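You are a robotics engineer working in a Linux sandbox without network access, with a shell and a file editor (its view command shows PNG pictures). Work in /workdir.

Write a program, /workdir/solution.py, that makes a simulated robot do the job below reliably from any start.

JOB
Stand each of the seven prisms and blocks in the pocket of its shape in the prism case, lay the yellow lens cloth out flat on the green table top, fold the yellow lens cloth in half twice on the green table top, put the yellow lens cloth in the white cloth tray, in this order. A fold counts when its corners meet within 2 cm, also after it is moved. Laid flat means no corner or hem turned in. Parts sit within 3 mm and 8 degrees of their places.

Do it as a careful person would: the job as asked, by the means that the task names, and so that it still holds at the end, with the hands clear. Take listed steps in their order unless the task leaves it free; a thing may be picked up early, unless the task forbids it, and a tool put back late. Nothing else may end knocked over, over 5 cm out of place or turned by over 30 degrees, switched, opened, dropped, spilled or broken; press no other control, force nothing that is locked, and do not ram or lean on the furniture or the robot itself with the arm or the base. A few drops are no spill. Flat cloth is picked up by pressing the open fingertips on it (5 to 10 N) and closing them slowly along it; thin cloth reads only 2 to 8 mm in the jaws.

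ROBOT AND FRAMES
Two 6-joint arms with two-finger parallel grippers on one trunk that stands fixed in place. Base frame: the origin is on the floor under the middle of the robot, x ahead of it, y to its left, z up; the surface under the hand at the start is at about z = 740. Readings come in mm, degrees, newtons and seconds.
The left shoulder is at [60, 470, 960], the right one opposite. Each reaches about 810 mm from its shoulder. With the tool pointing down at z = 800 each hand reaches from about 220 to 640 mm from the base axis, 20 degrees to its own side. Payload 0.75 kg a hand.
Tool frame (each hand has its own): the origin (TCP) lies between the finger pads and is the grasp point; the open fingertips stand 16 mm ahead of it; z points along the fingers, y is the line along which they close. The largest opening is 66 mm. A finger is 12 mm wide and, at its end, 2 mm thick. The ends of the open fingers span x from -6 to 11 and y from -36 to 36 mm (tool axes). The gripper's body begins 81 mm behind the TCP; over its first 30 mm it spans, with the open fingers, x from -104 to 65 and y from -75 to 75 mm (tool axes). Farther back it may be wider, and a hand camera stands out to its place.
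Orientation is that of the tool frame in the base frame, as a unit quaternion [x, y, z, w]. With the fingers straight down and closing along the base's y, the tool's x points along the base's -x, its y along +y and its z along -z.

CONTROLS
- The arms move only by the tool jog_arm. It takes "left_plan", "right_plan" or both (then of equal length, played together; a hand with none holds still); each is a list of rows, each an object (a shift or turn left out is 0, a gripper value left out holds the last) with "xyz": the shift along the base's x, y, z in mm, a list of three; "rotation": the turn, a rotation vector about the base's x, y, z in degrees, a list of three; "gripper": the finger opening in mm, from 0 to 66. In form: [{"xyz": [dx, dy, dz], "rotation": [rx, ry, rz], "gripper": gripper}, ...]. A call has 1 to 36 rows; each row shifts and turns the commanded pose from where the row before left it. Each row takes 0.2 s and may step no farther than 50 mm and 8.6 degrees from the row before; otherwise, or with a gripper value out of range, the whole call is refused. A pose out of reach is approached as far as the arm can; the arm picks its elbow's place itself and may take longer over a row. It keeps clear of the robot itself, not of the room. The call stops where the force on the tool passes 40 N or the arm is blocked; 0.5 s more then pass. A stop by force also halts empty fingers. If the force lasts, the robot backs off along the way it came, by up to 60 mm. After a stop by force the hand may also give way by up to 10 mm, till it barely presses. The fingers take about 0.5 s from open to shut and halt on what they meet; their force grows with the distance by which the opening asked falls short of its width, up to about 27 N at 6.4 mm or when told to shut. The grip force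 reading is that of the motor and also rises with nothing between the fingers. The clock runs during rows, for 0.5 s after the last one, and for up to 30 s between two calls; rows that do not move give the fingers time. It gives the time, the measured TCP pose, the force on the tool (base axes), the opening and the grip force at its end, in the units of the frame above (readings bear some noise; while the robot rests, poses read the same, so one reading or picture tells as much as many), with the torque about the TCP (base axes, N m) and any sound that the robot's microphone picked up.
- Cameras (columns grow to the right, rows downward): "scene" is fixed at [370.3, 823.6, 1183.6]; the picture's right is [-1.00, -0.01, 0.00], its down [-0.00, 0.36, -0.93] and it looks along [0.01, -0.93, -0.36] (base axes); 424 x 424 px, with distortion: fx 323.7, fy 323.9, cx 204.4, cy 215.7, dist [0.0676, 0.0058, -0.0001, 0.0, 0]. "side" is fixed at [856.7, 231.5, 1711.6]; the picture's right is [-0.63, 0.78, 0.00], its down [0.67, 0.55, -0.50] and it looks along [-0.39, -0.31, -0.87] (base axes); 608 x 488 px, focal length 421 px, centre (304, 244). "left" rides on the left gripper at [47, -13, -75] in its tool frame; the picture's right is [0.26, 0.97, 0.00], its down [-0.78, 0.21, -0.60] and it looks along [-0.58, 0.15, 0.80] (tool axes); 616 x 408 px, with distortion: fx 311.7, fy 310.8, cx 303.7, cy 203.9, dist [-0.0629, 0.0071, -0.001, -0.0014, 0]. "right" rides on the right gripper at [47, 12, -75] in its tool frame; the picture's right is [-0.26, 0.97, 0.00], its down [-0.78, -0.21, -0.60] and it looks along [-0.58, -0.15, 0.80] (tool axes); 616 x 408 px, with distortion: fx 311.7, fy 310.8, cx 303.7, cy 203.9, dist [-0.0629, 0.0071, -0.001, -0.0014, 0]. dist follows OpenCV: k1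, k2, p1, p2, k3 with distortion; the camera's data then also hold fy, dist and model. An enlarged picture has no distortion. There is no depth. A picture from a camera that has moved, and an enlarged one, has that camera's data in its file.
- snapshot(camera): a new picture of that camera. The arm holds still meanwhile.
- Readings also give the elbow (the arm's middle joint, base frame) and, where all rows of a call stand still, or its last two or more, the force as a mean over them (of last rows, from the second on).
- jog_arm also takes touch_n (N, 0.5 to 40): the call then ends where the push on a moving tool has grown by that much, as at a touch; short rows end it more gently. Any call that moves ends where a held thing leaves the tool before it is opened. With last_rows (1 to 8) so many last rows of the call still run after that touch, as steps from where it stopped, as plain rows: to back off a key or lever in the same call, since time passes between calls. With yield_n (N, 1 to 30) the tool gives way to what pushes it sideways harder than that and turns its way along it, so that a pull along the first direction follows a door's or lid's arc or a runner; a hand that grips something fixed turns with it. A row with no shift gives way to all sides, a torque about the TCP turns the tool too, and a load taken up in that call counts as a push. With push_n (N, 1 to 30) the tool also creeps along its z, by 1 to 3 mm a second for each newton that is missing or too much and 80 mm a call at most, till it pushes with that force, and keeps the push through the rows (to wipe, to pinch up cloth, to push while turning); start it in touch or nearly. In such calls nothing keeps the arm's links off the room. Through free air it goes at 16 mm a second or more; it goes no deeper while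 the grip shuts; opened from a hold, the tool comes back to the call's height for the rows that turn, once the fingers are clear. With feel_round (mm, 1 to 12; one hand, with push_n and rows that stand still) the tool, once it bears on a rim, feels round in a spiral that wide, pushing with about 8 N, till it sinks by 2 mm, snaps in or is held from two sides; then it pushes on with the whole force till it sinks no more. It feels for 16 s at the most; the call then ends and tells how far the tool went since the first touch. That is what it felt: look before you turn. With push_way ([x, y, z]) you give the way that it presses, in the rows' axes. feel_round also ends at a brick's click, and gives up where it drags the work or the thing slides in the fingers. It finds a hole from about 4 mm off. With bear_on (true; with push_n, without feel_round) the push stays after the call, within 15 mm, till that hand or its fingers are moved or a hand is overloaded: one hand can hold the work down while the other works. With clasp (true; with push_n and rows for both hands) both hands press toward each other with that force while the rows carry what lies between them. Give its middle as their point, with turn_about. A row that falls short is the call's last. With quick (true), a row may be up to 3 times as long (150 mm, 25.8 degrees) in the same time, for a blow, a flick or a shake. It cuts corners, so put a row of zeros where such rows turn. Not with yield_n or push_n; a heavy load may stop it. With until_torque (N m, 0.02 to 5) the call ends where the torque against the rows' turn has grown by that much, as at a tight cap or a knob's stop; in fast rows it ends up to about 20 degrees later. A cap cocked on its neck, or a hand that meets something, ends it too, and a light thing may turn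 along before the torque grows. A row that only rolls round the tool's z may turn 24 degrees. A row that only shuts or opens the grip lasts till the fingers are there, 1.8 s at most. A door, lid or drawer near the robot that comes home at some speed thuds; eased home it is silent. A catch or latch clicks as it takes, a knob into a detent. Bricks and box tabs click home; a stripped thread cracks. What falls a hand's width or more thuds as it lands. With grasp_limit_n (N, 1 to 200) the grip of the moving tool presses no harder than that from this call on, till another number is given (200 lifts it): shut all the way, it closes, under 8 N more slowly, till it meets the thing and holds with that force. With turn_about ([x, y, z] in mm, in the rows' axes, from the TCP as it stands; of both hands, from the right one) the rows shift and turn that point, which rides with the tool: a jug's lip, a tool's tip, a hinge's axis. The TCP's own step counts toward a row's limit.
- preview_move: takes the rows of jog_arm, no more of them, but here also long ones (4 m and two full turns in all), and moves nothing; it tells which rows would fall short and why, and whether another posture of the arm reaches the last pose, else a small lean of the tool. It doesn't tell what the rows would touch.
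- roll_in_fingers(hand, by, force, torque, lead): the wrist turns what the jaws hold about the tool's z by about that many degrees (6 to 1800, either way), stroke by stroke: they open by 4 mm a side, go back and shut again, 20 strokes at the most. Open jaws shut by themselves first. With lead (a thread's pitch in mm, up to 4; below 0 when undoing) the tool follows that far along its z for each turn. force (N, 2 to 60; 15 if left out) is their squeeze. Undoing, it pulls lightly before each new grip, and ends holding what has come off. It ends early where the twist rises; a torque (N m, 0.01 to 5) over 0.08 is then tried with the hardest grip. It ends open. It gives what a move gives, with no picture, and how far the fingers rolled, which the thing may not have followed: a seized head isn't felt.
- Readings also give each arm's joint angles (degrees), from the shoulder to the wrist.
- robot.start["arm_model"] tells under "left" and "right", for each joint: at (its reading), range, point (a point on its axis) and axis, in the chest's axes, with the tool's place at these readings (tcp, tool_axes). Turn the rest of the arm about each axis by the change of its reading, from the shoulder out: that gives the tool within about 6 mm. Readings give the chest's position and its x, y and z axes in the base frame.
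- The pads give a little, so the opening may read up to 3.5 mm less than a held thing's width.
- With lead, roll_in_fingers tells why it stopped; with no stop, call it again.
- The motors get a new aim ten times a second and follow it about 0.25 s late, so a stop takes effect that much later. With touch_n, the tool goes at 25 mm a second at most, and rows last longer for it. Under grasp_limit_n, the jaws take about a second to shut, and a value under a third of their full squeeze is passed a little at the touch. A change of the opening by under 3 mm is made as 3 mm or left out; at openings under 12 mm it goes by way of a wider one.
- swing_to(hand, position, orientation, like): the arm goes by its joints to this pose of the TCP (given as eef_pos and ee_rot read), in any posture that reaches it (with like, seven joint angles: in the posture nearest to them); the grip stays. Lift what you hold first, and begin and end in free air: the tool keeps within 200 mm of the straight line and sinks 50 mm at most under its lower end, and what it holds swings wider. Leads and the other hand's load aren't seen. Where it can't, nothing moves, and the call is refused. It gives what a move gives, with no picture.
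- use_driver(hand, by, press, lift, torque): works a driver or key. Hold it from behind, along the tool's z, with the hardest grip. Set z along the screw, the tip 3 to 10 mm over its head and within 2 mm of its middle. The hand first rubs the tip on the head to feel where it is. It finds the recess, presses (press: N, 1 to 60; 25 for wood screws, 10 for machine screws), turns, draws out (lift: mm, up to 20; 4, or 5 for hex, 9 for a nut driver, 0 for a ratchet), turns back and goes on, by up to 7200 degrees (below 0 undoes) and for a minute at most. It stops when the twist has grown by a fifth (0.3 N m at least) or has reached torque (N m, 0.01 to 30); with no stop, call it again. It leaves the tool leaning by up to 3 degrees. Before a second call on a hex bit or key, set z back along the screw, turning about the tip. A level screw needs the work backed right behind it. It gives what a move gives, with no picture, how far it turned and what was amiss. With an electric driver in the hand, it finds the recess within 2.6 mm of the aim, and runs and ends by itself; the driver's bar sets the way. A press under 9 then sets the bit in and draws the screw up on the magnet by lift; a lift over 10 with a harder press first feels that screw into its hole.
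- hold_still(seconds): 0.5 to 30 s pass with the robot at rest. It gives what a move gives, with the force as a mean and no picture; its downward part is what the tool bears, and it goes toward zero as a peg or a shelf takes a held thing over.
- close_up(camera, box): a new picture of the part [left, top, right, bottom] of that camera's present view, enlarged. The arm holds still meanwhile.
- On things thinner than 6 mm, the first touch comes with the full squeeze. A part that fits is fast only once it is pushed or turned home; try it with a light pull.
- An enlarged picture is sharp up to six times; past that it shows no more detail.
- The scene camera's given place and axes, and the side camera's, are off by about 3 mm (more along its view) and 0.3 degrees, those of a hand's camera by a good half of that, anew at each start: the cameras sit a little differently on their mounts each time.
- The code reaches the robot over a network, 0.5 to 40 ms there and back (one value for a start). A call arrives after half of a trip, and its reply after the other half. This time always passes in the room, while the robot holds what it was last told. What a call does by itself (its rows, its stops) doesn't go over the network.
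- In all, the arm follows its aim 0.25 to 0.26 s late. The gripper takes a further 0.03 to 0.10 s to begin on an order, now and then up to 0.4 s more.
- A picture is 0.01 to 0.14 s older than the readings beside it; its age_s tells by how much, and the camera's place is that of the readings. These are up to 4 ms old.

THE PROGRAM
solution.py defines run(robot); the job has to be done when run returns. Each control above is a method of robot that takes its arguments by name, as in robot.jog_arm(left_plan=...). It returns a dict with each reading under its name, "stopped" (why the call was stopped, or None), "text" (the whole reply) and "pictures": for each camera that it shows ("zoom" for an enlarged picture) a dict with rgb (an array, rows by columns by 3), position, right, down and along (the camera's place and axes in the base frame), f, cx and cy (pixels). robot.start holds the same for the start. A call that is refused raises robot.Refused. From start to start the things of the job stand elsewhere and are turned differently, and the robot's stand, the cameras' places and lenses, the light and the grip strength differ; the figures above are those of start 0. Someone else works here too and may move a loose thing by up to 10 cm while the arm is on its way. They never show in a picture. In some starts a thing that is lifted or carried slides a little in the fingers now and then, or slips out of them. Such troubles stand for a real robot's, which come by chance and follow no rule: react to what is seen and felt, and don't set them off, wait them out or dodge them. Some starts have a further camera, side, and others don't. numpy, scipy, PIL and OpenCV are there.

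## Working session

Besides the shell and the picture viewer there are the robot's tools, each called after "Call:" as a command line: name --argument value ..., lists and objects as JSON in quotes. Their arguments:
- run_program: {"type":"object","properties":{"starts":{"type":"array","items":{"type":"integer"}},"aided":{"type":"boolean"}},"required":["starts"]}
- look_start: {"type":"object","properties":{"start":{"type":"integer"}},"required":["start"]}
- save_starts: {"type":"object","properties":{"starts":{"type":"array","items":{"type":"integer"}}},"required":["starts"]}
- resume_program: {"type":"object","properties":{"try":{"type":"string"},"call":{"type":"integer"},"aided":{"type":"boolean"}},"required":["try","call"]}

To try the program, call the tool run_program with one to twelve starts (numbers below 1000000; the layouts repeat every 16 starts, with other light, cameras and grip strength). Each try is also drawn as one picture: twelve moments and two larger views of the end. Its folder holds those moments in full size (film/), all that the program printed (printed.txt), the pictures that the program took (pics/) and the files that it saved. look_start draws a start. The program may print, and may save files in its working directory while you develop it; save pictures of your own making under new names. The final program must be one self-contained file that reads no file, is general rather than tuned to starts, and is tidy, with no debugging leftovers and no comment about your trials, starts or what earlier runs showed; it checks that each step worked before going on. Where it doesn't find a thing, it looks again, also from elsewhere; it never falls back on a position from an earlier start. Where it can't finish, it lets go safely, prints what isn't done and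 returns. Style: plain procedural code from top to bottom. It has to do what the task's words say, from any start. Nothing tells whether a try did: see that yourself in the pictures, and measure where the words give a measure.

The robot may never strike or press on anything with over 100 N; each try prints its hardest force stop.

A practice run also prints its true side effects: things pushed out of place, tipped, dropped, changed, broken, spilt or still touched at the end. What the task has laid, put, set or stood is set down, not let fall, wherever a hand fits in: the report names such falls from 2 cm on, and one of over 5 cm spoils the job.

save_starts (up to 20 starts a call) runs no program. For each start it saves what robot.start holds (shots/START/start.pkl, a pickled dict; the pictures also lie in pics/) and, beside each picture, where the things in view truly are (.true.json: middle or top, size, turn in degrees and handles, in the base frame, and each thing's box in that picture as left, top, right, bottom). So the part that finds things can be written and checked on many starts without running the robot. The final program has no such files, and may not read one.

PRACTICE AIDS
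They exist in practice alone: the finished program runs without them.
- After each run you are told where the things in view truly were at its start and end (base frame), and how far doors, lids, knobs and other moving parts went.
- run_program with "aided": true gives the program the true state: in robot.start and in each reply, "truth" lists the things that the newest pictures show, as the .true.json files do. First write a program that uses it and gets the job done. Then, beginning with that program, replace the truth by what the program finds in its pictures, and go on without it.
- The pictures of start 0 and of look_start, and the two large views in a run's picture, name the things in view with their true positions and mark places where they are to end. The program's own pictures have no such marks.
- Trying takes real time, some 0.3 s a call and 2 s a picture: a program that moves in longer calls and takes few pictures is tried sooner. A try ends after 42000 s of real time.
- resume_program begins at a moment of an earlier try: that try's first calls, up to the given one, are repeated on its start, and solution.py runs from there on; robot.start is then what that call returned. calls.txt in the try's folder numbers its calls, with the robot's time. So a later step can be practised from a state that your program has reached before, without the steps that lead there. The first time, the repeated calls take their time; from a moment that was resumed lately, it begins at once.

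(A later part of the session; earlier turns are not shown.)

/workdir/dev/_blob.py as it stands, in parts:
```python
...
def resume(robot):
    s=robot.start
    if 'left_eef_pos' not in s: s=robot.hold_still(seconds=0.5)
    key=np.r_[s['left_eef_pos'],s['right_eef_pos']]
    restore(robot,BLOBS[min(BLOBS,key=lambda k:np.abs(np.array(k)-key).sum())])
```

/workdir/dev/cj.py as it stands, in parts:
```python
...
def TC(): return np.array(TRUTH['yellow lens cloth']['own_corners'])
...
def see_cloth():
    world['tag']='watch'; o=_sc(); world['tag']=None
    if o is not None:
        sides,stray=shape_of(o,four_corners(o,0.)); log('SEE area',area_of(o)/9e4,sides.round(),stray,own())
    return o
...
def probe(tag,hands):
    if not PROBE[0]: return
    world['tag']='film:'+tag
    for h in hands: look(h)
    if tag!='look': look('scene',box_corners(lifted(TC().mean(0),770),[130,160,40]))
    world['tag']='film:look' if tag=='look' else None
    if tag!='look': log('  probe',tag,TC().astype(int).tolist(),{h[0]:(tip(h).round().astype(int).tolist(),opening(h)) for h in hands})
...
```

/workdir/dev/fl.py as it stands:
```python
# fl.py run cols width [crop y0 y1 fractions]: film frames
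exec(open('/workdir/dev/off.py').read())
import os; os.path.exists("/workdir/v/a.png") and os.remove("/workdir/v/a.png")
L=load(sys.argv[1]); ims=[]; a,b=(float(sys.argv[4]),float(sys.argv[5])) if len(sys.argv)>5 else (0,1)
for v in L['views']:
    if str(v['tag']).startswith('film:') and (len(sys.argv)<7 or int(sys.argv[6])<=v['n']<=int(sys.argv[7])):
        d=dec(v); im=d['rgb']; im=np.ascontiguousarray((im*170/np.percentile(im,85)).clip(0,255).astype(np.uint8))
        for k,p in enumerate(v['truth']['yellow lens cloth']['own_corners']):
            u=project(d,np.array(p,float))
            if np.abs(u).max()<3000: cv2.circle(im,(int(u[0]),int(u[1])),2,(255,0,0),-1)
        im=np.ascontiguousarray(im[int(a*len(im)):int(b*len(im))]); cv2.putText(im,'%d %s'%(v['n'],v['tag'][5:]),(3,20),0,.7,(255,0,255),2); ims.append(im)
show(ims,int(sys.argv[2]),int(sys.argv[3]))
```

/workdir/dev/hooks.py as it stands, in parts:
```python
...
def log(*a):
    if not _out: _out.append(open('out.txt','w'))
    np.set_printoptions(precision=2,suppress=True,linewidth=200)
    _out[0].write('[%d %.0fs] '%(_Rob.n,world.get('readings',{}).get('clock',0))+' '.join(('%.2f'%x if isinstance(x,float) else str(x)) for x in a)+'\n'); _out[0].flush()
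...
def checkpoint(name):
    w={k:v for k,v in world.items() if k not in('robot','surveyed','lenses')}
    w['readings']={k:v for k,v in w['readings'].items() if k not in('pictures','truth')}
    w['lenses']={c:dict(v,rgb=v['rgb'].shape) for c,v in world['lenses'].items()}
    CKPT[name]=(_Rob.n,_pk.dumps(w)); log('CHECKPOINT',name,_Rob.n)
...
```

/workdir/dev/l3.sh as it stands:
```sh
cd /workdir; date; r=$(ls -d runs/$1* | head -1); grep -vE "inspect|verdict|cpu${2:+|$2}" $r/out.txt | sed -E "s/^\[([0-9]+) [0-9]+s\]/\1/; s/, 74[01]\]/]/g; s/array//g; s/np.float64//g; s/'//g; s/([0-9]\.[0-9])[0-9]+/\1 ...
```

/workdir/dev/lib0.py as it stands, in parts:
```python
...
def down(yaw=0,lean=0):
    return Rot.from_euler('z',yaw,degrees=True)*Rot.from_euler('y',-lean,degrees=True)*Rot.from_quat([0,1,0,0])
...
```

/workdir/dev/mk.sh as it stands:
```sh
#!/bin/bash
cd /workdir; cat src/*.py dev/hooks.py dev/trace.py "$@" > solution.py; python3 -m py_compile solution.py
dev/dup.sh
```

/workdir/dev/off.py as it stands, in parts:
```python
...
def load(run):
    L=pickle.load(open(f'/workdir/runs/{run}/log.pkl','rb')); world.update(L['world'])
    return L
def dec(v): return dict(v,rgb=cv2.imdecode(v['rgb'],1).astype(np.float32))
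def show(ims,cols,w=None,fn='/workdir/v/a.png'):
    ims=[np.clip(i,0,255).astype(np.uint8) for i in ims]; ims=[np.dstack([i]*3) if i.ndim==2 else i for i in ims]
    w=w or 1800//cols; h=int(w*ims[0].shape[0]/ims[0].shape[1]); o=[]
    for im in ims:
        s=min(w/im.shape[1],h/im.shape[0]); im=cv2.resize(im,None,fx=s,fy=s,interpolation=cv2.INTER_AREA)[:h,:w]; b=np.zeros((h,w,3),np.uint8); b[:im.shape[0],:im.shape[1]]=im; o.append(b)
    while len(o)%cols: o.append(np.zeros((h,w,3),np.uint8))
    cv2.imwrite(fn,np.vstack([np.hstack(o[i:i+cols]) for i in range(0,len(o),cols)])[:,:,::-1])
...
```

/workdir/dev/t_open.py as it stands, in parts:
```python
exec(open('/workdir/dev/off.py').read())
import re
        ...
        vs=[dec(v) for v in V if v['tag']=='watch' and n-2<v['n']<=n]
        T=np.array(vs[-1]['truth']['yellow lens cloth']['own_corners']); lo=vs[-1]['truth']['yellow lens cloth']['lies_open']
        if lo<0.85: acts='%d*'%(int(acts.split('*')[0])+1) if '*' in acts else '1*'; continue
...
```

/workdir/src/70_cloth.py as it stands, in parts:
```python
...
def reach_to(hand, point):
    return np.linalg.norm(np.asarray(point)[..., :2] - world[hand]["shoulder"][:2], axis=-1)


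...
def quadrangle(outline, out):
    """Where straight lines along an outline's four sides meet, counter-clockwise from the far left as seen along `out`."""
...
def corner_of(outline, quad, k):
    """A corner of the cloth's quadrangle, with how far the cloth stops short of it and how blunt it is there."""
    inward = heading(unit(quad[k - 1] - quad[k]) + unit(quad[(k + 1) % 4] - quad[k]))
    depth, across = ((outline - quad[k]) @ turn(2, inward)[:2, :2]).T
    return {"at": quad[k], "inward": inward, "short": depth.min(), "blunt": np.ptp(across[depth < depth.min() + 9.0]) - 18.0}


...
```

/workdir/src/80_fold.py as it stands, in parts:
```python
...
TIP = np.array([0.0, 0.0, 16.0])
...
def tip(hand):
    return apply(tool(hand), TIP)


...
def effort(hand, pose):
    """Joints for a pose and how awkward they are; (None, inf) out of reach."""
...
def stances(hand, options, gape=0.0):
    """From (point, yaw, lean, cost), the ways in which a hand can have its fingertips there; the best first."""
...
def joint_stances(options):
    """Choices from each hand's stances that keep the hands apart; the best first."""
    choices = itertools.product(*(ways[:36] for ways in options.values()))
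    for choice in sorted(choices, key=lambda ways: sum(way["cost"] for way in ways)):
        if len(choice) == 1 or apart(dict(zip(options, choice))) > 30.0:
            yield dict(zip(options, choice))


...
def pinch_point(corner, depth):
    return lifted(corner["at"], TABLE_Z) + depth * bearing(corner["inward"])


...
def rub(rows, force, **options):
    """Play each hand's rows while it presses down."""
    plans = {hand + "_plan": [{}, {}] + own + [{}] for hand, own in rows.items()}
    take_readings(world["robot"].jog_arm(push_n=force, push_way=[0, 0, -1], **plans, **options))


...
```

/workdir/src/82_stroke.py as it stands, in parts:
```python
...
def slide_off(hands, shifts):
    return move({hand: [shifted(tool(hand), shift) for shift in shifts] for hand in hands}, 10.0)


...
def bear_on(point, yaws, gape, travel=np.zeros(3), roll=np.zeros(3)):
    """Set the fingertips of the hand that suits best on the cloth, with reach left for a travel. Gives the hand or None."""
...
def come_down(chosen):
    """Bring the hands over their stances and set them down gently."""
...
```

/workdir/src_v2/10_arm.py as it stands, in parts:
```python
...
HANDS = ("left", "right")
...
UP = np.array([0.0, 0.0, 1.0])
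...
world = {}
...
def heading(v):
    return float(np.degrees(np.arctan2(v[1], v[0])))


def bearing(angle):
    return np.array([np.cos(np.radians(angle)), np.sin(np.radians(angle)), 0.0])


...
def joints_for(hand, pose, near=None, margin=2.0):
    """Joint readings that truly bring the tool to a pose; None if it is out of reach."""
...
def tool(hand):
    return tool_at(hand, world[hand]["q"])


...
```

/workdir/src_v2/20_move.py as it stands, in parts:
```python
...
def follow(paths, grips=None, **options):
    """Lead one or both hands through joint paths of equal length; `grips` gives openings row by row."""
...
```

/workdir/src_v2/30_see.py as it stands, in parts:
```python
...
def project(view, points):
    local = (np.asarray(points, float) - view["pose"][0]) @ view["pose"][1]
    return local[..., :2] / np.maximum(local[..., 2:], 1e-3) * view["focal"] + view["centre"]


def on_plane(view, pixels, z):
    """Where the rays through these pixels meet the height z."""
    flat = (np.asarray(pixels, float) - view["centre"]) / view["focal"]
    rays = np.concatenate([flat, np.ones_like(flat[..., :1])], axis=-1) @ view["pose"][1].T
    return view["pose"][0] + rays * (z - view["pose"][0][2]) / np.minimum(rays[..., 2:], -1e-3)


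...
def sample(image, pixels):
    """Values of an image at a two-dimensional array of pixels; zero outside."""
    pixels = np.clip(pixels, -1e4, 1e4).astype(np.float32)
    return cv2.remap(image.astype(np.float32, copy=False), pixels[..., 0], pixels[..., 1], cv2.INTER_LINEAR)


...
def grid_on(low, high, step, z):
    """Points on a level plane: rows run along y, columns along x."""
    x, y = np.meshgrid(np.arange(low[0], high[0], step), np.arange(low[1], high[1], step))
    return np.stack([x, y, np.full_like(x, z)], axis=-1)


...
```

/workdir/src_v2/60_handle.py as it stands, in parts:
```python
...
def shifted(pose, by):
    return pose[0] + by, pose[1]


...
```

View /workdir/v/a.png

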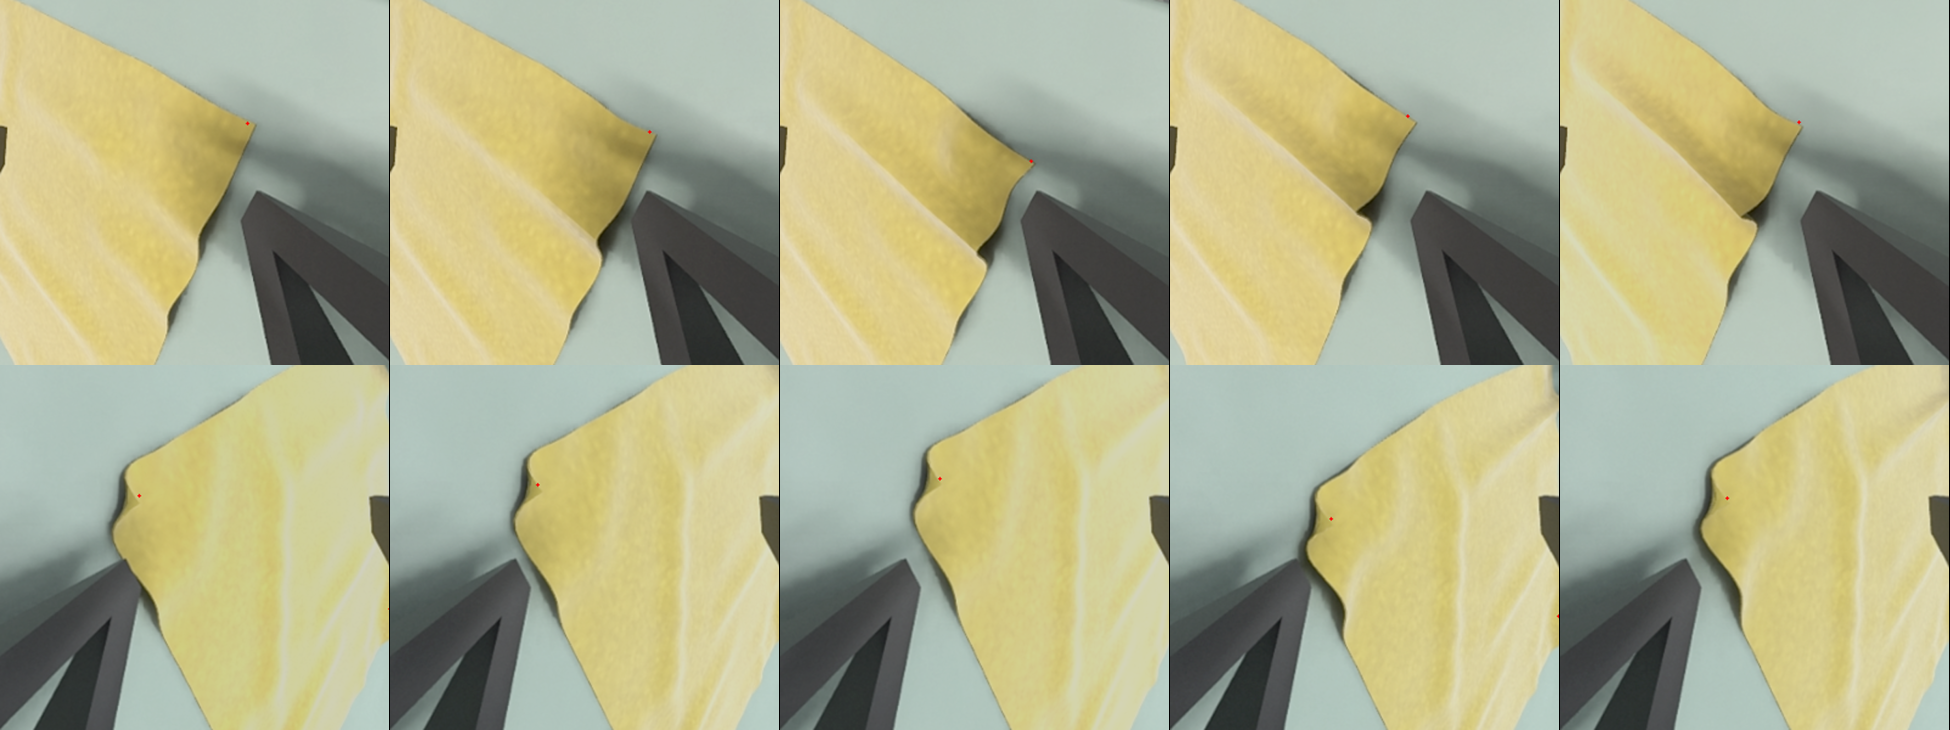

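```bash
cd /workdir; grep -h CHECKPOINT runs/092_start39/out.txt | tr '\n' ' ' | cut -c1-900; echo; grep -h CHECKPOINT runs/092_start41/out.txt | tr '\n' ' '; echo; grep -h "place" runs/092_start*/out.txt | cut -c1-100; cat dev/blobs.py dev/trace.py; sed -n 120,200p src/30_see.py
```

```text
[54 106s] CHECKPOINT cal 54 [56 109s] CHECKPOINT w0 56 [70 142s] CHECKPOINT w1 70 [93 185s] CHECKPOINT w2 93 [109 217s] CHECKPOINT w3 109 [135 265s] CHECKPOINT w4 135 [155 306s] CHECKPOINT w5 155 [173 344s] CHECKPOINT w6 173 [192 379s] CHECKPOINT w7 192 [203 396s] CHECKPOINT w8 203 [220 440s] CHECKPOINT w9 220 [238 470s] CHECKPOINT w10 238 [257 505s] CHECKPOINT w11 257 [276 540s] CHECKPOINT w12 276 [302 585s] CHECKPOINT w13 302 [313 602s] CHECKPOINT w14 313 [330 635s] CHECKPOINT w15 330 [350 671s] CHECKPOINT w16 350 [369 705s] CHECKPOINT w17 369 [380 722s] CHECKPOINT w18 380 [409 775s] CHECKPOINT w19 409 [429 811s] CHECKPOINT w20 429 [440 830s] CHECKPOINT w21 440 [440 830s] CHECKPOINT flat 440 [452 845s] CHECKPOINT brought290 452 [505 920s] CHECKPOINT strip 505 [517 940s] CHECKPOINT brought145 517 [546 991s] CHECKPOINT brought145 546 [573 1030s] CHECKPOINT packet 573 

[63 115s] CHECKPOINT cal 63 [65 117s] CHECKPOINT w0 65 [69 124s] CHECKPOINT w1 69 [83 158s] CHECKPOINT w2 83 [102 196s] CHECKPOINT w3 102 [130 243s] CHECKPOINT w4 130 [149 276s] CHECKPOINT w5 149 [179 330s] CHECKPOINT w6 179 [196 370s] CHECKPOINT w7 196 [222 420s] CHECKPOINT w8 222 [233 440s] CHECKPOINT w9 233 [233 440s] CHECKPOINT flat 233 [236 441s] CHECKPOINT brought290 236 [266 494s] CHECKPOINT brought290 266 [330 584s] CHECKPOINT strip 330 [342 604s] CHECKPOINT brought145 342 [371 658s] CHECKPOINT brought145 371 [399 711s] CHECKPOINT brought145 399 [445 770s] CHECKPOINT packet 445 [478 822s] CHECKPOINT stowed 478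 
[45 73s] place [ 390. -190.  740.] 0.00 tray [ 378. -448.  743.] 3.00
[41 64s] place [420.  -5. 740.] 0.00 tray [ 382. -248.  743.] -18.00
[45 74s] place [ 390. -150.  740.] 0.00 tray [ 372. -390.  743.] 10.50
[41 63s] place [420.   0. 740.] 0.00 tray [ 382. -162.  743.] -13.50
[41 63s] place [420. -15. 740.] 0.00 tray [ 388. -194.  743.] -9.00
[41 65s] place [420.   0. 740.] 0.00 tray [ 378. -208.  743.] 15.00
[46 82s] place [420. -85. 740.] 0.00 tray [ 382. -202.  743.] -9.00
[41 64s] place [420.   0. 740.] 0.00 tray [ 394. -222.  743.] -13.50
[41 65s] place [420.   0. 740.] 0.00 tray [ 386. -144.  743.] 18.00
[41 70s] place [420.   0. 740.] 0.00 tray [ 366. -214.  743.] 6.00
[46 81s] place [ 420. -110.  740.] 0.00 tray [ 340. -386.  743.] -10.50
[45 71s] place [ 415. -185.  740.] 0.00 tray [ 392. -426.  743.] -6.00
# blobs.py ckpt run... : several checkpoints, told apart by clock and pose
import sys,pickle,zlib,base64
B={}
for r in sys.argv[2:]:
    c=pickle.load(open(f'/workdir/runs/{r}/log.pkl','rb'))['ckpt'][sys.argv[1]]; w=pickle.loads(c[1])['readings']
    B[tuple(map(float,list(w['left_eef_pos'])+list(w['right_eef_pos'])))]=base64.b64encode(zlib.compress(pickle.dumps(c))).decode(); print(r,'call',c[0])
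open('/workdir/dev/_blob.py','w').write('BLOBS=%r\n'%B+'''
def resume(robot):
    s=robot.start
    if 'left_eef_pos' not in s: s=robot.hold_still(seconds=0.5)
    key=np.r_[s['left_eef_pos'],s['right_eef_pos']]
    restore(robot,BLOBS[min(BLOBS,key=lambda k:np.abs(np.array(k)-key).sum())])
''')
def _short(x):
    if isinstance(x,tuple) and len(x)==2 and isinstance(x[0],np.ndarray) and x[0].shape==(3,) and getattr(x[1],'shape',0)==(3,3):
        return '<%s tilt%.0f yaw%.0f>'%(np.round(x[0],1).tolist(),np.degrees(np.arccos(np.clip(x[1][2,2],-1,1))),heading(x[1][:,0]))
    if isinstance(x,(tuple,list)): return '('+', '.join(_short(y) for y in x[:6])+')'
    if isinstance(x,dict): return 'view' if 'rgb' in x else '{'+', '.join(k[:6]+':'+_short(v) for k,v in x.items())+'}'
    if isinstance(x,np.ndarray): return str(np.round(x,1).tolist()) if x.size<13 else 'arr'+str(x.shape)
    if isinstance(x,(float,np.floating)): return '%.2f'%x
    return str(x)[:40]
_depth=[0]
def trace(*names,args=3):
    for n in names:
        def mk(n,f):
            def g(*a,**k):
                _depth[0]+=1
                try: r=f(*a,**k)
                finally: _depth[0]-=1
                log('  '*_depth[0]+n,_short(a[:args]),'->',_short(r),'open %.1f %.1f'%(opening('left'),opening('right')))
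                return r
            return g
        globals()[n]=mk(n,globals()[n])
    away = unit(lifted(target - world[hand]["shoulder"], 0.0))
    for give in (0.0, 0.15, 0.3, 0.5, 0.8, 1.2):
        sight = unit(unit(direction) + give * away)
        base = Rotation.align_vectors([sight], [ray])[0].as_matrix()
        for spin in range(0, 360, 20):
            R = to_matrix(sight * spin) @ base
            pose = (target - sight * distance * (1 + 0.3 * give) - R @ mount[0], R)
            q = posture_for(hand, pose, margin=3.0)
            if q is None or lowest_point(pose) < TABLE_Z + 75.0 or pose[0][0] < 240.0:
                continue
            cost = 200.0 * give + 0.25 * np.abs(q - world[hand]["q"]).max() + 0.1 * abs(q[3])
            cost += 0.0 if roll is None else abs(wrap(heading(R[:, 1]) - 90.0 - roll))
            best = min(best, (cost, q), key=lambda option: option[0])
    return best[1]
```

```bash
cd /workdir; cat > dev/n2.py <<'E'
def sweeping_stances(hand, first, last):
    """Stances on a point from which the shut fingertips can be drawn to another; the best first."""
    outward = heading(last - world[hand]["shoulder"])
    ways = stances(hand, [(last, outward + off, lean, 0.05 * abs(off) + 0.3 * abs(lean))
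                          for off in (0, -30, 30, -60, 60) for lean in (-15, 0, 15, 30, 42)])
    for way in ways:
        way["pose"] = shifted(way["pose"], first - last)
        way["q"], awkward = effort(hand, way["pose"])
        way["cost"] += awkward + effort(hand, shifted(way["pose"], 45.0 * UP))[1]
    return sorted((way for way in ways if way["cost"] < np.inf), key=lambda way: way["cost"])


def smooth(corner, force=1.5, depth=90.0):
    """Stroke outward over a corner with one hand, while the other holds the middle of the cloth down."""
    pin, first, last = (pinch_point(corner, d) + 2.0 * UP for d in (250.0, depth, -8.0))
    for hand, other in itertools.permutations(sorted(HANDS, key=lambda hand: reach_to(hand, last) - reach_to(hand, pin))):
        chosen = next(joint_stances({hand: sweeping_stances(hand, first, last), other: sweeping_stances(other, pin, pin)}), None)
        if chosen:
            log(' smooth',hand,{h[0]:(round(w['yaw']),w['lean']) for h,w in chosen.items()},first,last)
            come_down(chosen)
            rub({other: [{}]}, 10.0, bear_on=True)
            if FILM:
                for _ in range(3):
                    rub({hand: [{"xyz": ((last - first) / 18).tolist()}] * (10 if _==0 else 4)}, force); probe('sweep',[hand])
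            else:
                rub({hand: [{"xyz": ((last - first) / 18).tolist()}] * 18}, force)
            slide_off(HANDS, [40.0 * UP])
            return True
    log('NO STANCE')
    return False
FILM=True
def state(tag):
    o=see_cloth(); q=quadrangle(o,0.); T=TC(); s=''
    for j in range(4):
        k=np.linalg.norm(q-T[j,:2],axis=1).argmin(); c=corner_of(o,q,k)
        s+=' | %d d%2d z%2d s%2d b%2d'%(k,np.linalg.norm(q[k]-T[j,:2]),T[j,2]-740,c['short'],c['blunt'])
    log('STATE',tag,TRUTH['yellow lens cloth']['lies_open'],s,np.linalg.norm(T-np.roll(T,1,0),axis=1).round()); return o,q
E
cat > dev/e75.py <<'E'
def main(robot):
    resume(robot); o,q=state('start')
    for k in range(4):
        smooth(corner_of(o,q,k)); o,q=state('after%d'%k)
    probe('end',[]); checkpoint('smoothed')
E
python3 dev/blobs.py w6 092_start39; dev/mk.sh dev/_blob.py dev/cj.py dev/n2.py dev/e75.py
```

```text
092_start39 call 173
```

Call:
resume_program --try "092_start39" --call 173 --aided true

```text
start 39: the program ran to its end; ended at 429 s after 76 calls; force stops 0; side effects: optics tray was pushed out of place; picture: runs/093_start39/film.png
truly, at the start (base frame, mm): prism case middle [563.0, 272.0, 749.0], turned 98.0 degrees; triangular prism middle [318.0, 314.0, 761.0], turned -59.0 degrees; half round block middle [296.0, 469.0, 761.0], turned -92.0 degrees; right angle prism middle [358.0, 486.0, 761.0], turned -74.0 degrees; oblong block middle [300.0, 374.0, 761.0], turned -44.0 degrees; round rod lens middle [384.0, 281.0, 761.0], turned 101.0 degrees; splitter cube middle [359.0, 429.0, 761.0], turned -64.0 degrees; trapezoid prism middle [365.0, 367.0, 761.0], turned -96.0 degrees; yellow lens cloth middle [584.0, -218.0,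 763.0], its own corners [[542.0, -127.0, 741.0], [592.0, -215.0, 740.0], [653.0, -335.0, 741.0], [535.0, -246.0, 741.0]], 20% lying open; green table top top [635.0, 350.0, 740.0], turned -90.0 degrees; white cloth tray inside top [376.0, -202.0, 743.0], turned -100.0 degrees; black pad middle [332.0, 398.0, 743.0], turned -84.0 degrees; white cloth tray middle [376.0, -202.0, 752.0], turned -100.0 degrees
truly, at the end (base frame, mm): prism case middle [563.0, 272.0, 749.0], turned 98.0 degrees; triangular prism middle [318.0, 314.0, 761.0], turned -59.0 degrees; half round block middle [296.0, 469.0, 761.0], turned -92.0 degrees; right angle prism middle [358.0, 486.0, 761.0], turned -74.0 degrees; oblong block middle [300.0, 374.0, 761.0], turned -44.0 degrees; round rod lens middle [384.0, 281.0, 761.0], turned 101.0 degrees; splitter cube middle [359.0, 429.0, 761.0], turned -64.0 degrees; trapezoid prism middle [365.0, 367.0, 761.0], turned -96.0 degrees; yellow lens cloth middle [416.0, -72.0, 742.0], its own corners [[542.0, 66.0, 756.0], [278.0, 49.0, 760.0], [294.0, -222.0, 754.0], [557.0, -205.0, 753.0]], 90% lying open; green table top top [635.0, 350.0, 740.0], turned -90.0 degrees; white cloth tray inside top [361.0, -493.0, 743.0], turned -99.0 degrees
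```

```bash
cd /workdir; dev/l3.sh 093 "SEE"; python3 dev/fl.py 093_start39 6 330 0 1
```

```text
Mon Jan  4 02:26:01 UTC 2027
176 STATE start 0.9 | 0 d25 z22 s11 b14 | 1 d20 z20 s19 b19 | 2 d 9 z13 s 3 b-2 | 3 d13 z13 s 1 b 2 [274. 257. 264. 272.]
176 smooth left {l: (-66,15),r: (18,15)} [500.8 26.9 742. ] [564.8 101.1 742. ]
184 probe sweep [[559,102,763|312,65,760|300,-205,746|571,-163,753]] {l: ([532,56,745],0.0)}
187 probe sweep [[557,103,766|314,66,760|300,-204,745|571,-161,753]] {l: ([546,72,745],0.0)}
190 probe sweep [[561,111,761|315,66,760|300,-204,745|571,-161,753]] {l: ([561,89,745],0.0)}
194 STATE after0 0.9 | 0 d12 z17 s-11 b 0 | 1 d15 z20 s18 b36 | 2 d 7 z 6 s 7 b 0 | 3 d10 z13 s 1 b 7 [272. 251. 275. 279.]
194 smooth left {l: (-119,15),r: (72,15)} [365.3 17.9 742. ] [293.8 84.9 742. ]
202 probe sweep [[539,115,758|278,87,760|294,-179,753|565,-160,753]] {l: ([332,46,744],0.0)}
205 probe sweep [[523,113,761|267,91,760|291,-161,754|555,-153,753]] {l: ([318,59,744],0.0)}
208 probe sweep [[517,113,760|260,102,760|286,-153,753|552,-147,753]] {l: ([304,72,743],0.0)}
212 STATE after1 0.8 | 0 d13 z20 s-4 b 0 | 1 d12 z20 s13 b35 | 2 d20 z10 s 0 b 0 | 3 d19 z13 s10 b10 [280. 253. 254. 276.]
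212 smooth right {r: (110,15),l: (-48,15)} [ 363.9 -109.1 742. ] [ 300.5 -183.8 742. ]
220 probe sweep [[536,109,754|271,67,760|265,-205,746|541,-174,753]] {r: ([335,-139,742],0.0)}
223 probe sweep [[533,101,754|273,48,760|252,-212,743|522,-173,753]] {r: ([322,-155,742],0.0)}
226 probe sweep [[530,92,754|277,37,760|259,-217,755|510,-174,753]] {r: ([310,-169,743],0.0)}
230 STATE after2 0.8 | 0 d12 z15 s 2 b-1 | 1 d14 z20 s13 b34 | 2 d18 z10 s-10 b-3 | 3 d14 z13 s 4 b 6 [284. 270. 249. 251.]
230 smooth right {r: (-30,0),l: (-88,15)} [ 471.5 -118.8 742. ] [ 539.1 -189.8 742. ]
238 probe sweep [[546,78,755|277,51,760|276,-222,753|553,-208,753]] {r: ([505,-154,739],0.0)}
241 probe sweep [[548,59,755|282,46,760|293,-219,755|562,-215,753]] {r: ([519,-167,739],0.0)}
244 probe sweep [[549,53,756|284,45,760|300,-220,754|571,-216,753]] {r: ([534,-182,739],0.0)}
248 STATE after3 0.9 | 0 d 1 z16 s-5 b 0 | 1 d25 z20 s24 b34 | 2 d 9 z14 s-4 b-6 | 3 d14 z13 s 2 b 3 [271. 265. 272. 264.]
249 probe end [[542,66,756|278,49,760|294,-222,754|557,-205,753]] {}
249 CHECKPOINT smoothed 249
```

View /workdir/v/a.png

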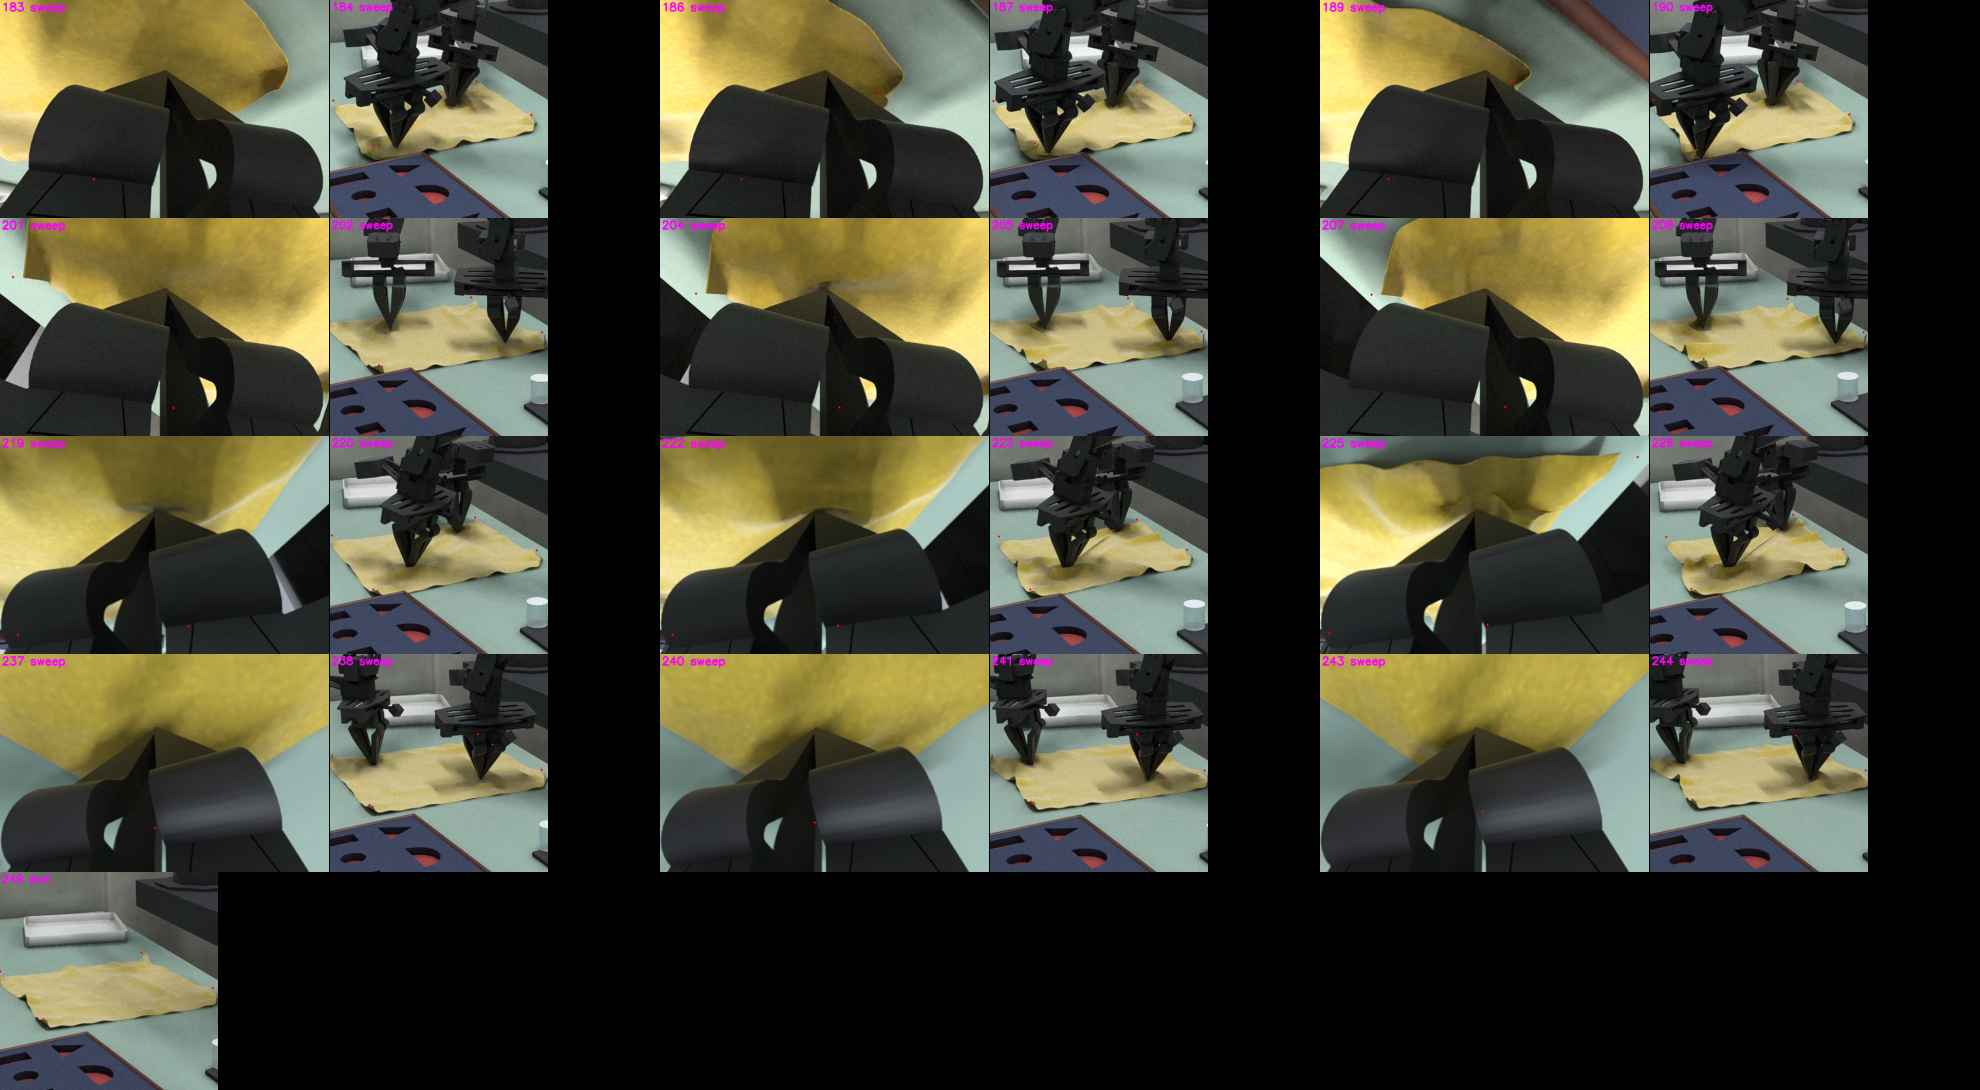

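```bash
cd /workdir; cat >> dev/n2.py <<'E'

def dab(corner, depth=56.0, gape=16.0, hop=6.0):
    out, axis = -bearing(corner["inward"]), bearing(corner["inward"] + 90.0)
    hand = bear_on(pinch_point(corner, depth), (heading(axis), heading(-axis)), gape, depth * out)
    if hand:
        rub({hand: [{}]}, 3.0)
        base=tool(hand); log('  base',tip(hand),'level %.1f'%np.degrees(base[1][2,1]))
        poses=[shifted(base, (7.0*k+s)*out + z*UP) for k in range(int(depth/7)-1) for s,z in ((0,hop),(7,hop),(7,-4),(7,-4))]
        follow({hand: [joints_for(hand,p) for p in poses]})
        probe("dabbed", [hand])
        slide_off([hand], [40.0 * UP])

def walk(corner, depth=56.0, rock=8.0, step=9.0):
    out, axis = -bearing(corner["inward"]), bearing(corner["inward"] + 90.0)
    hand = bear_on(pinch_point(corner, depth), (heading(axis), heading(-axis)), 14.0, depth * out)
    if hand:
        def tilt(a): return {"rotation": (a * axis).tolist()}
        def gape(g): return {"xyz": (step / 2 * out).tolist(), "gripper": g}
        cycle=[tilt(rock),{},gape(14.0+step),{},tilt(-rock),{},tilt(-rock),{},gape(14.0),{},tilt(rock)]
        for _ in range(2):
            rub({hand: cycle*3}, 3.0, turn_about=(tool(hand)[1] @ TIP).tolist())
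            log('  level %.1f'%np.degrees(tool(hand)[1][2,1]))
            probe("walked", [hand])
        slide_off([hand], [40.0 * UP])
E
cat > dev/e75.py <<'E'
def main(robot):
    resume(robot); o,q=state('start')
    for k in range(4):
        dab(corner_of(o,q,k))
    o,q=state('dabbed'); probe('end',[])
    for k in range(2):
        walk(corner_of(o,q,k))
    o,q=state('walked'); probe('end',[])
E
dev/mk.sh dev/_blob.py dev/cj.py dev/n2.py dev/e75.py
```

```text
(no output)
```

Call:
resume_program --try "092_start39" --call 173 --aided true

```text
start 39: the program ran to its end; ended at 476 s after 66 calls; force stops 0; side effects: optics tray was pushed out of place; picture: runs/094_start39/film.png
truly, at the start (base frame, mm): prism case middle [563.0, 272.0, 749.0], turned 98.0 degrees; triangular prism middle [318.0, 314.0, 761.0], turned -59.0 degrees; half round block middle [296.0, 469.0, 761.0], turned -92.0 degrees; right angle prism middle [358.0, 486.0, 761.0], turned -74.0 degrees; oblong block middle [300.0, 374.0, 761.0], turned -44.0 degrees; round rod lens middle [384.0, 281.0, 761.0], turned 101.0 degrees; splitter cube middle [359.0, 429.0, 761.0], turned -64.0 degrees; trapezoid prism middle [365.0, 367.0, 761.0], turned -96.0 degrees; yellow lens cloth middle [584.0, -218.0, 763.0], its own corners [[542.0, -127.0, 741.0], [592.0, -215.0, 740.0], [653.0, -335.0, 741.0], [535.0, -246.0, 741.0]], 20% lying open; green table top top [635.0, 350.0, 740.0], turned -90.0 degrees; white cloth tray inside top [376.0, -202.0, 743.0], turned -100.0 degrees; black pad middle [332.0, 398.0, 743.0], turned -84.0 degrees; white cloth tray middle [376.0, -202.0, 752.0], turned -100.0 degrees
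truly, at the end (base frame, mm): prism case middle [564.0, 275.0, 749.0], turned 98.0 degrees; triangular prism middle [318.0, 314.0, 761.0], turned -59.0 degrees; half round block middle [296.0, 469.0, 761.0], turned -92.0 degrees; right angle prism middle [358.0, 486.0, 761.0], turned -74.0 degrees; oblong block middle [300.0, 374.0, 761.0], turned -44.0 degrees; round rod lens middle [384.0, 281.0, 761.0], turned 101.0 degrees; splitter cube middle [359.0, 429.0, 761.0], turned -64.0 degrees; trapezoid prism middle [365.0, 367.0, 761.0], turned -96.0 degrees; yellow lens cloth middle [398.0, -3.0, 741.0], its own corners [[535.0, 137.0, 755.0], [255.0, 136.0, 747.0], [255.0, -152.0, 747.0], [535.0, -139.0, 753.0]], 97% lying open; green table top top [635.0, 350.0, 740.0], turned -90.0 degrees; white cloth tray inside top [361.0, -493.0, 743.0], turned -99.0 degrees
```

```bash
cd /workdir; dev/l3.sh 094 "SEE"; python3 dev/fl.py 094_start39 6 330 0 1
```

```text
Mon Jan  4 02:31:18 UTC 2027
176 STATE start 0.9 | 0 d25 z22 s11 b14 | 1 d20 z20 s19 b19 | 2 d 9 z13 s 3 b-2 | 3 d14 z13 s 1 b 2 [274. 257. 264. 272.]
181 base [525.1 52.7 744.7] level 0.0
184 probe dabbed [[570,106,762|309,84,760|305,-188,747|582,-169,753]] {l: ([558,88,745],16.2)}
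189 base [319.6 30.4 741.7] level 0.6
192 probe dabbed [[538,123,763|277,114,760|268,-161,747|547,-149,753]] {l: ([283,62,742],16.2)}
198 base [ 336.7 -171.4 739.9] level -0.1
201 probe dabbed [[537,123,763|278,115,760|266,-159,747|546,-148,753]] {r: ([306,-209,739],16.2)}
206 base [ 536.8 -156.0 741.2] level -0.2
209 probe dabbed [[540,121,763|282,105,760|277,-170,747|557,-152,753]] {r: ([574,-186],16.2)}
213 STATE dabbed 0.9 | 0 d19 z23 s 2 b 8 | 1 d22 z20 s23 b35 | 2 d 7 z 7 s 1 b-1 | 3 d14 z13 s 4 b 6 [274. 259. 275. 281.]
214 probe end [[540,121,763|282,105,760|277,-170,747|557,-152,753]] {}
219 level 0.1
221 probe walked [[554,126,754|286,106,760|277,-169,747|557,-153,753]] {l: ([544,102,744],12.6)}
222 level -0.0
224 probe walked [[558,128,745|286,106,760|277,-169,747|557,-153,753]] {l: ([561,120,744],14.3)}
229 level 1.2
231 probe walked [[550,134,752|275,115,759|272,-165,747|552,-149,753]] {l: ([291,99],14.0)}
232 level 0.8
234 probe walked [[535,137,755|255,135|255,-152,747|535,-139,753]] {l: ([271,118],12.3)}
238 STATE walked 0.9 | 0 d10 z15 s-9 b-2 | 1 d 8 z 7 s14 b 3 | 2 d 7 z 7 s 2 b 0 | 3 d13 z13 s 5 b 8 [276. 280. 288. 280.]
239 probe end [[535,137,755|255,136,747|255,-152,747|535,-139,753]] {}
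```

View /workdir/v/a.png

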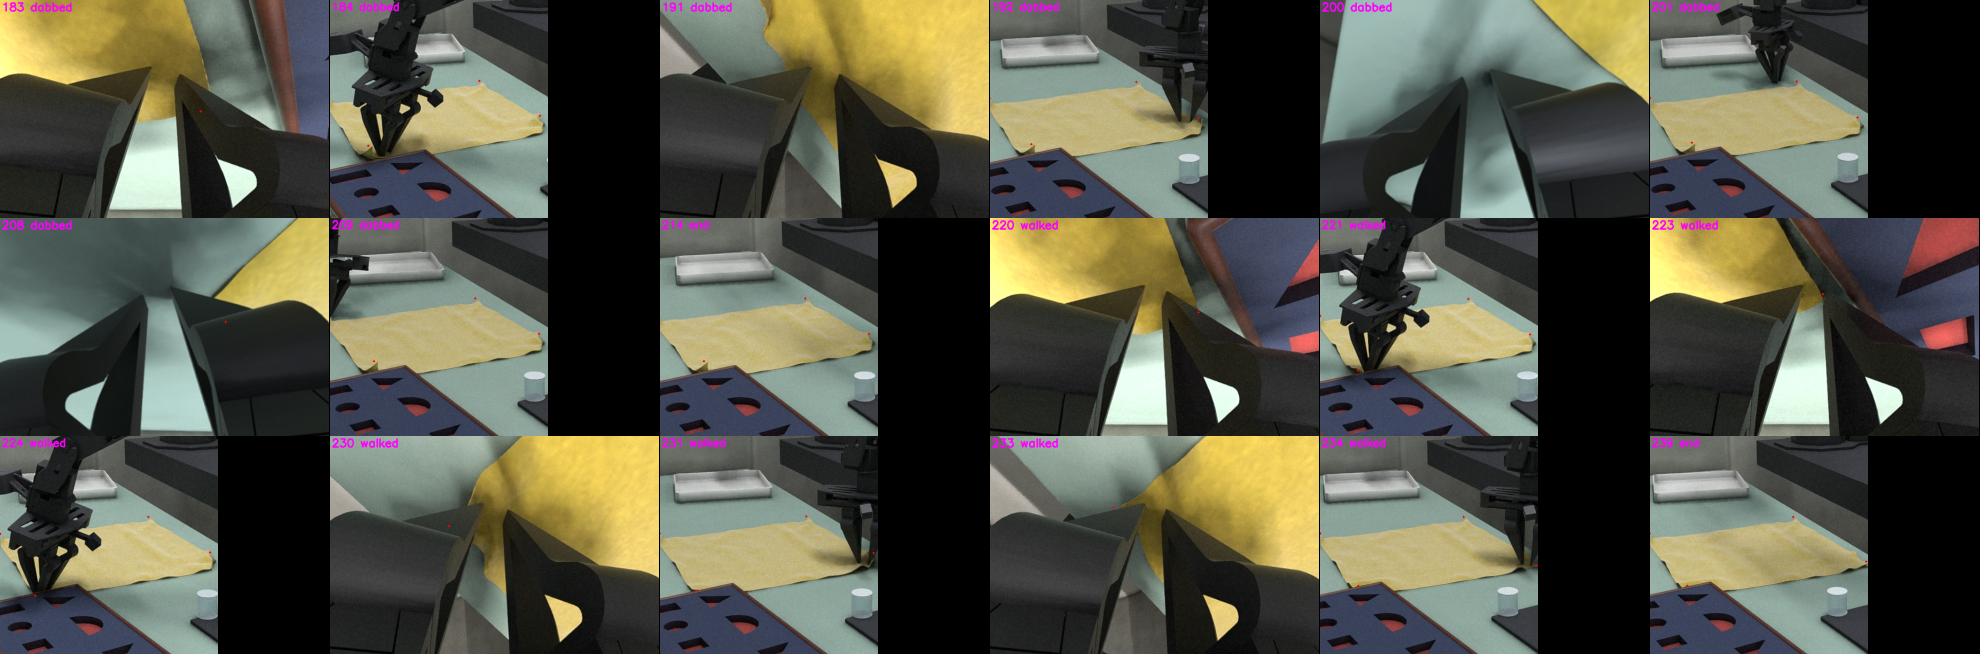

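```bash
cd /workdir; cat > dev/t_cor.py <<'E'
exec(open('/workdir/dev/off.py').read())
ims=[]
for a in sys.argv[2:]:
    s,n,j=map(int,a.split(':')); L=load('%s_start%d'%(sys.argv[1],s))
    vs=[dec(v) for v in L['views'] if v['tag']=='watch' and n-2<v['n']<=n]
    T=np.array(vs[-1]['truth']['yellow lens cloth']['own_corners'])
    for v in (vs*2)[:2]:
        g=grid_on(T[j,:2]-50,T[j,:2]+50,0.5,741.5); im=sample(v['rgb'],project(v,g)); im=np.ascontiguousarray((im*170/np.percentile(im,85)).clip(0,255).astype(np.uint8))
        u=(on_plane(v,project(v,T[j]),741.5)[:2]-T[j,:2]+50)*2; cv2.circle(im,(int(u[0]),int(u[1])),1,(255,0,0),-1)
        cv2.putText(im,a,(2,12),0,.4,(255,0,255),1); ims.append(im)
show(ims,8,200)
E
python3 dev/t_cor.py 092 37:127:1 40:142:0 41:149:3 39:380:1 41:233:1 32:339:3 35:163:1 38:187:1 42:274:1 46:303:1 40:222:1 39:135:0 34:147:2 40:395:1 32:455:3 38:133:1
```

```text
(no output)
```

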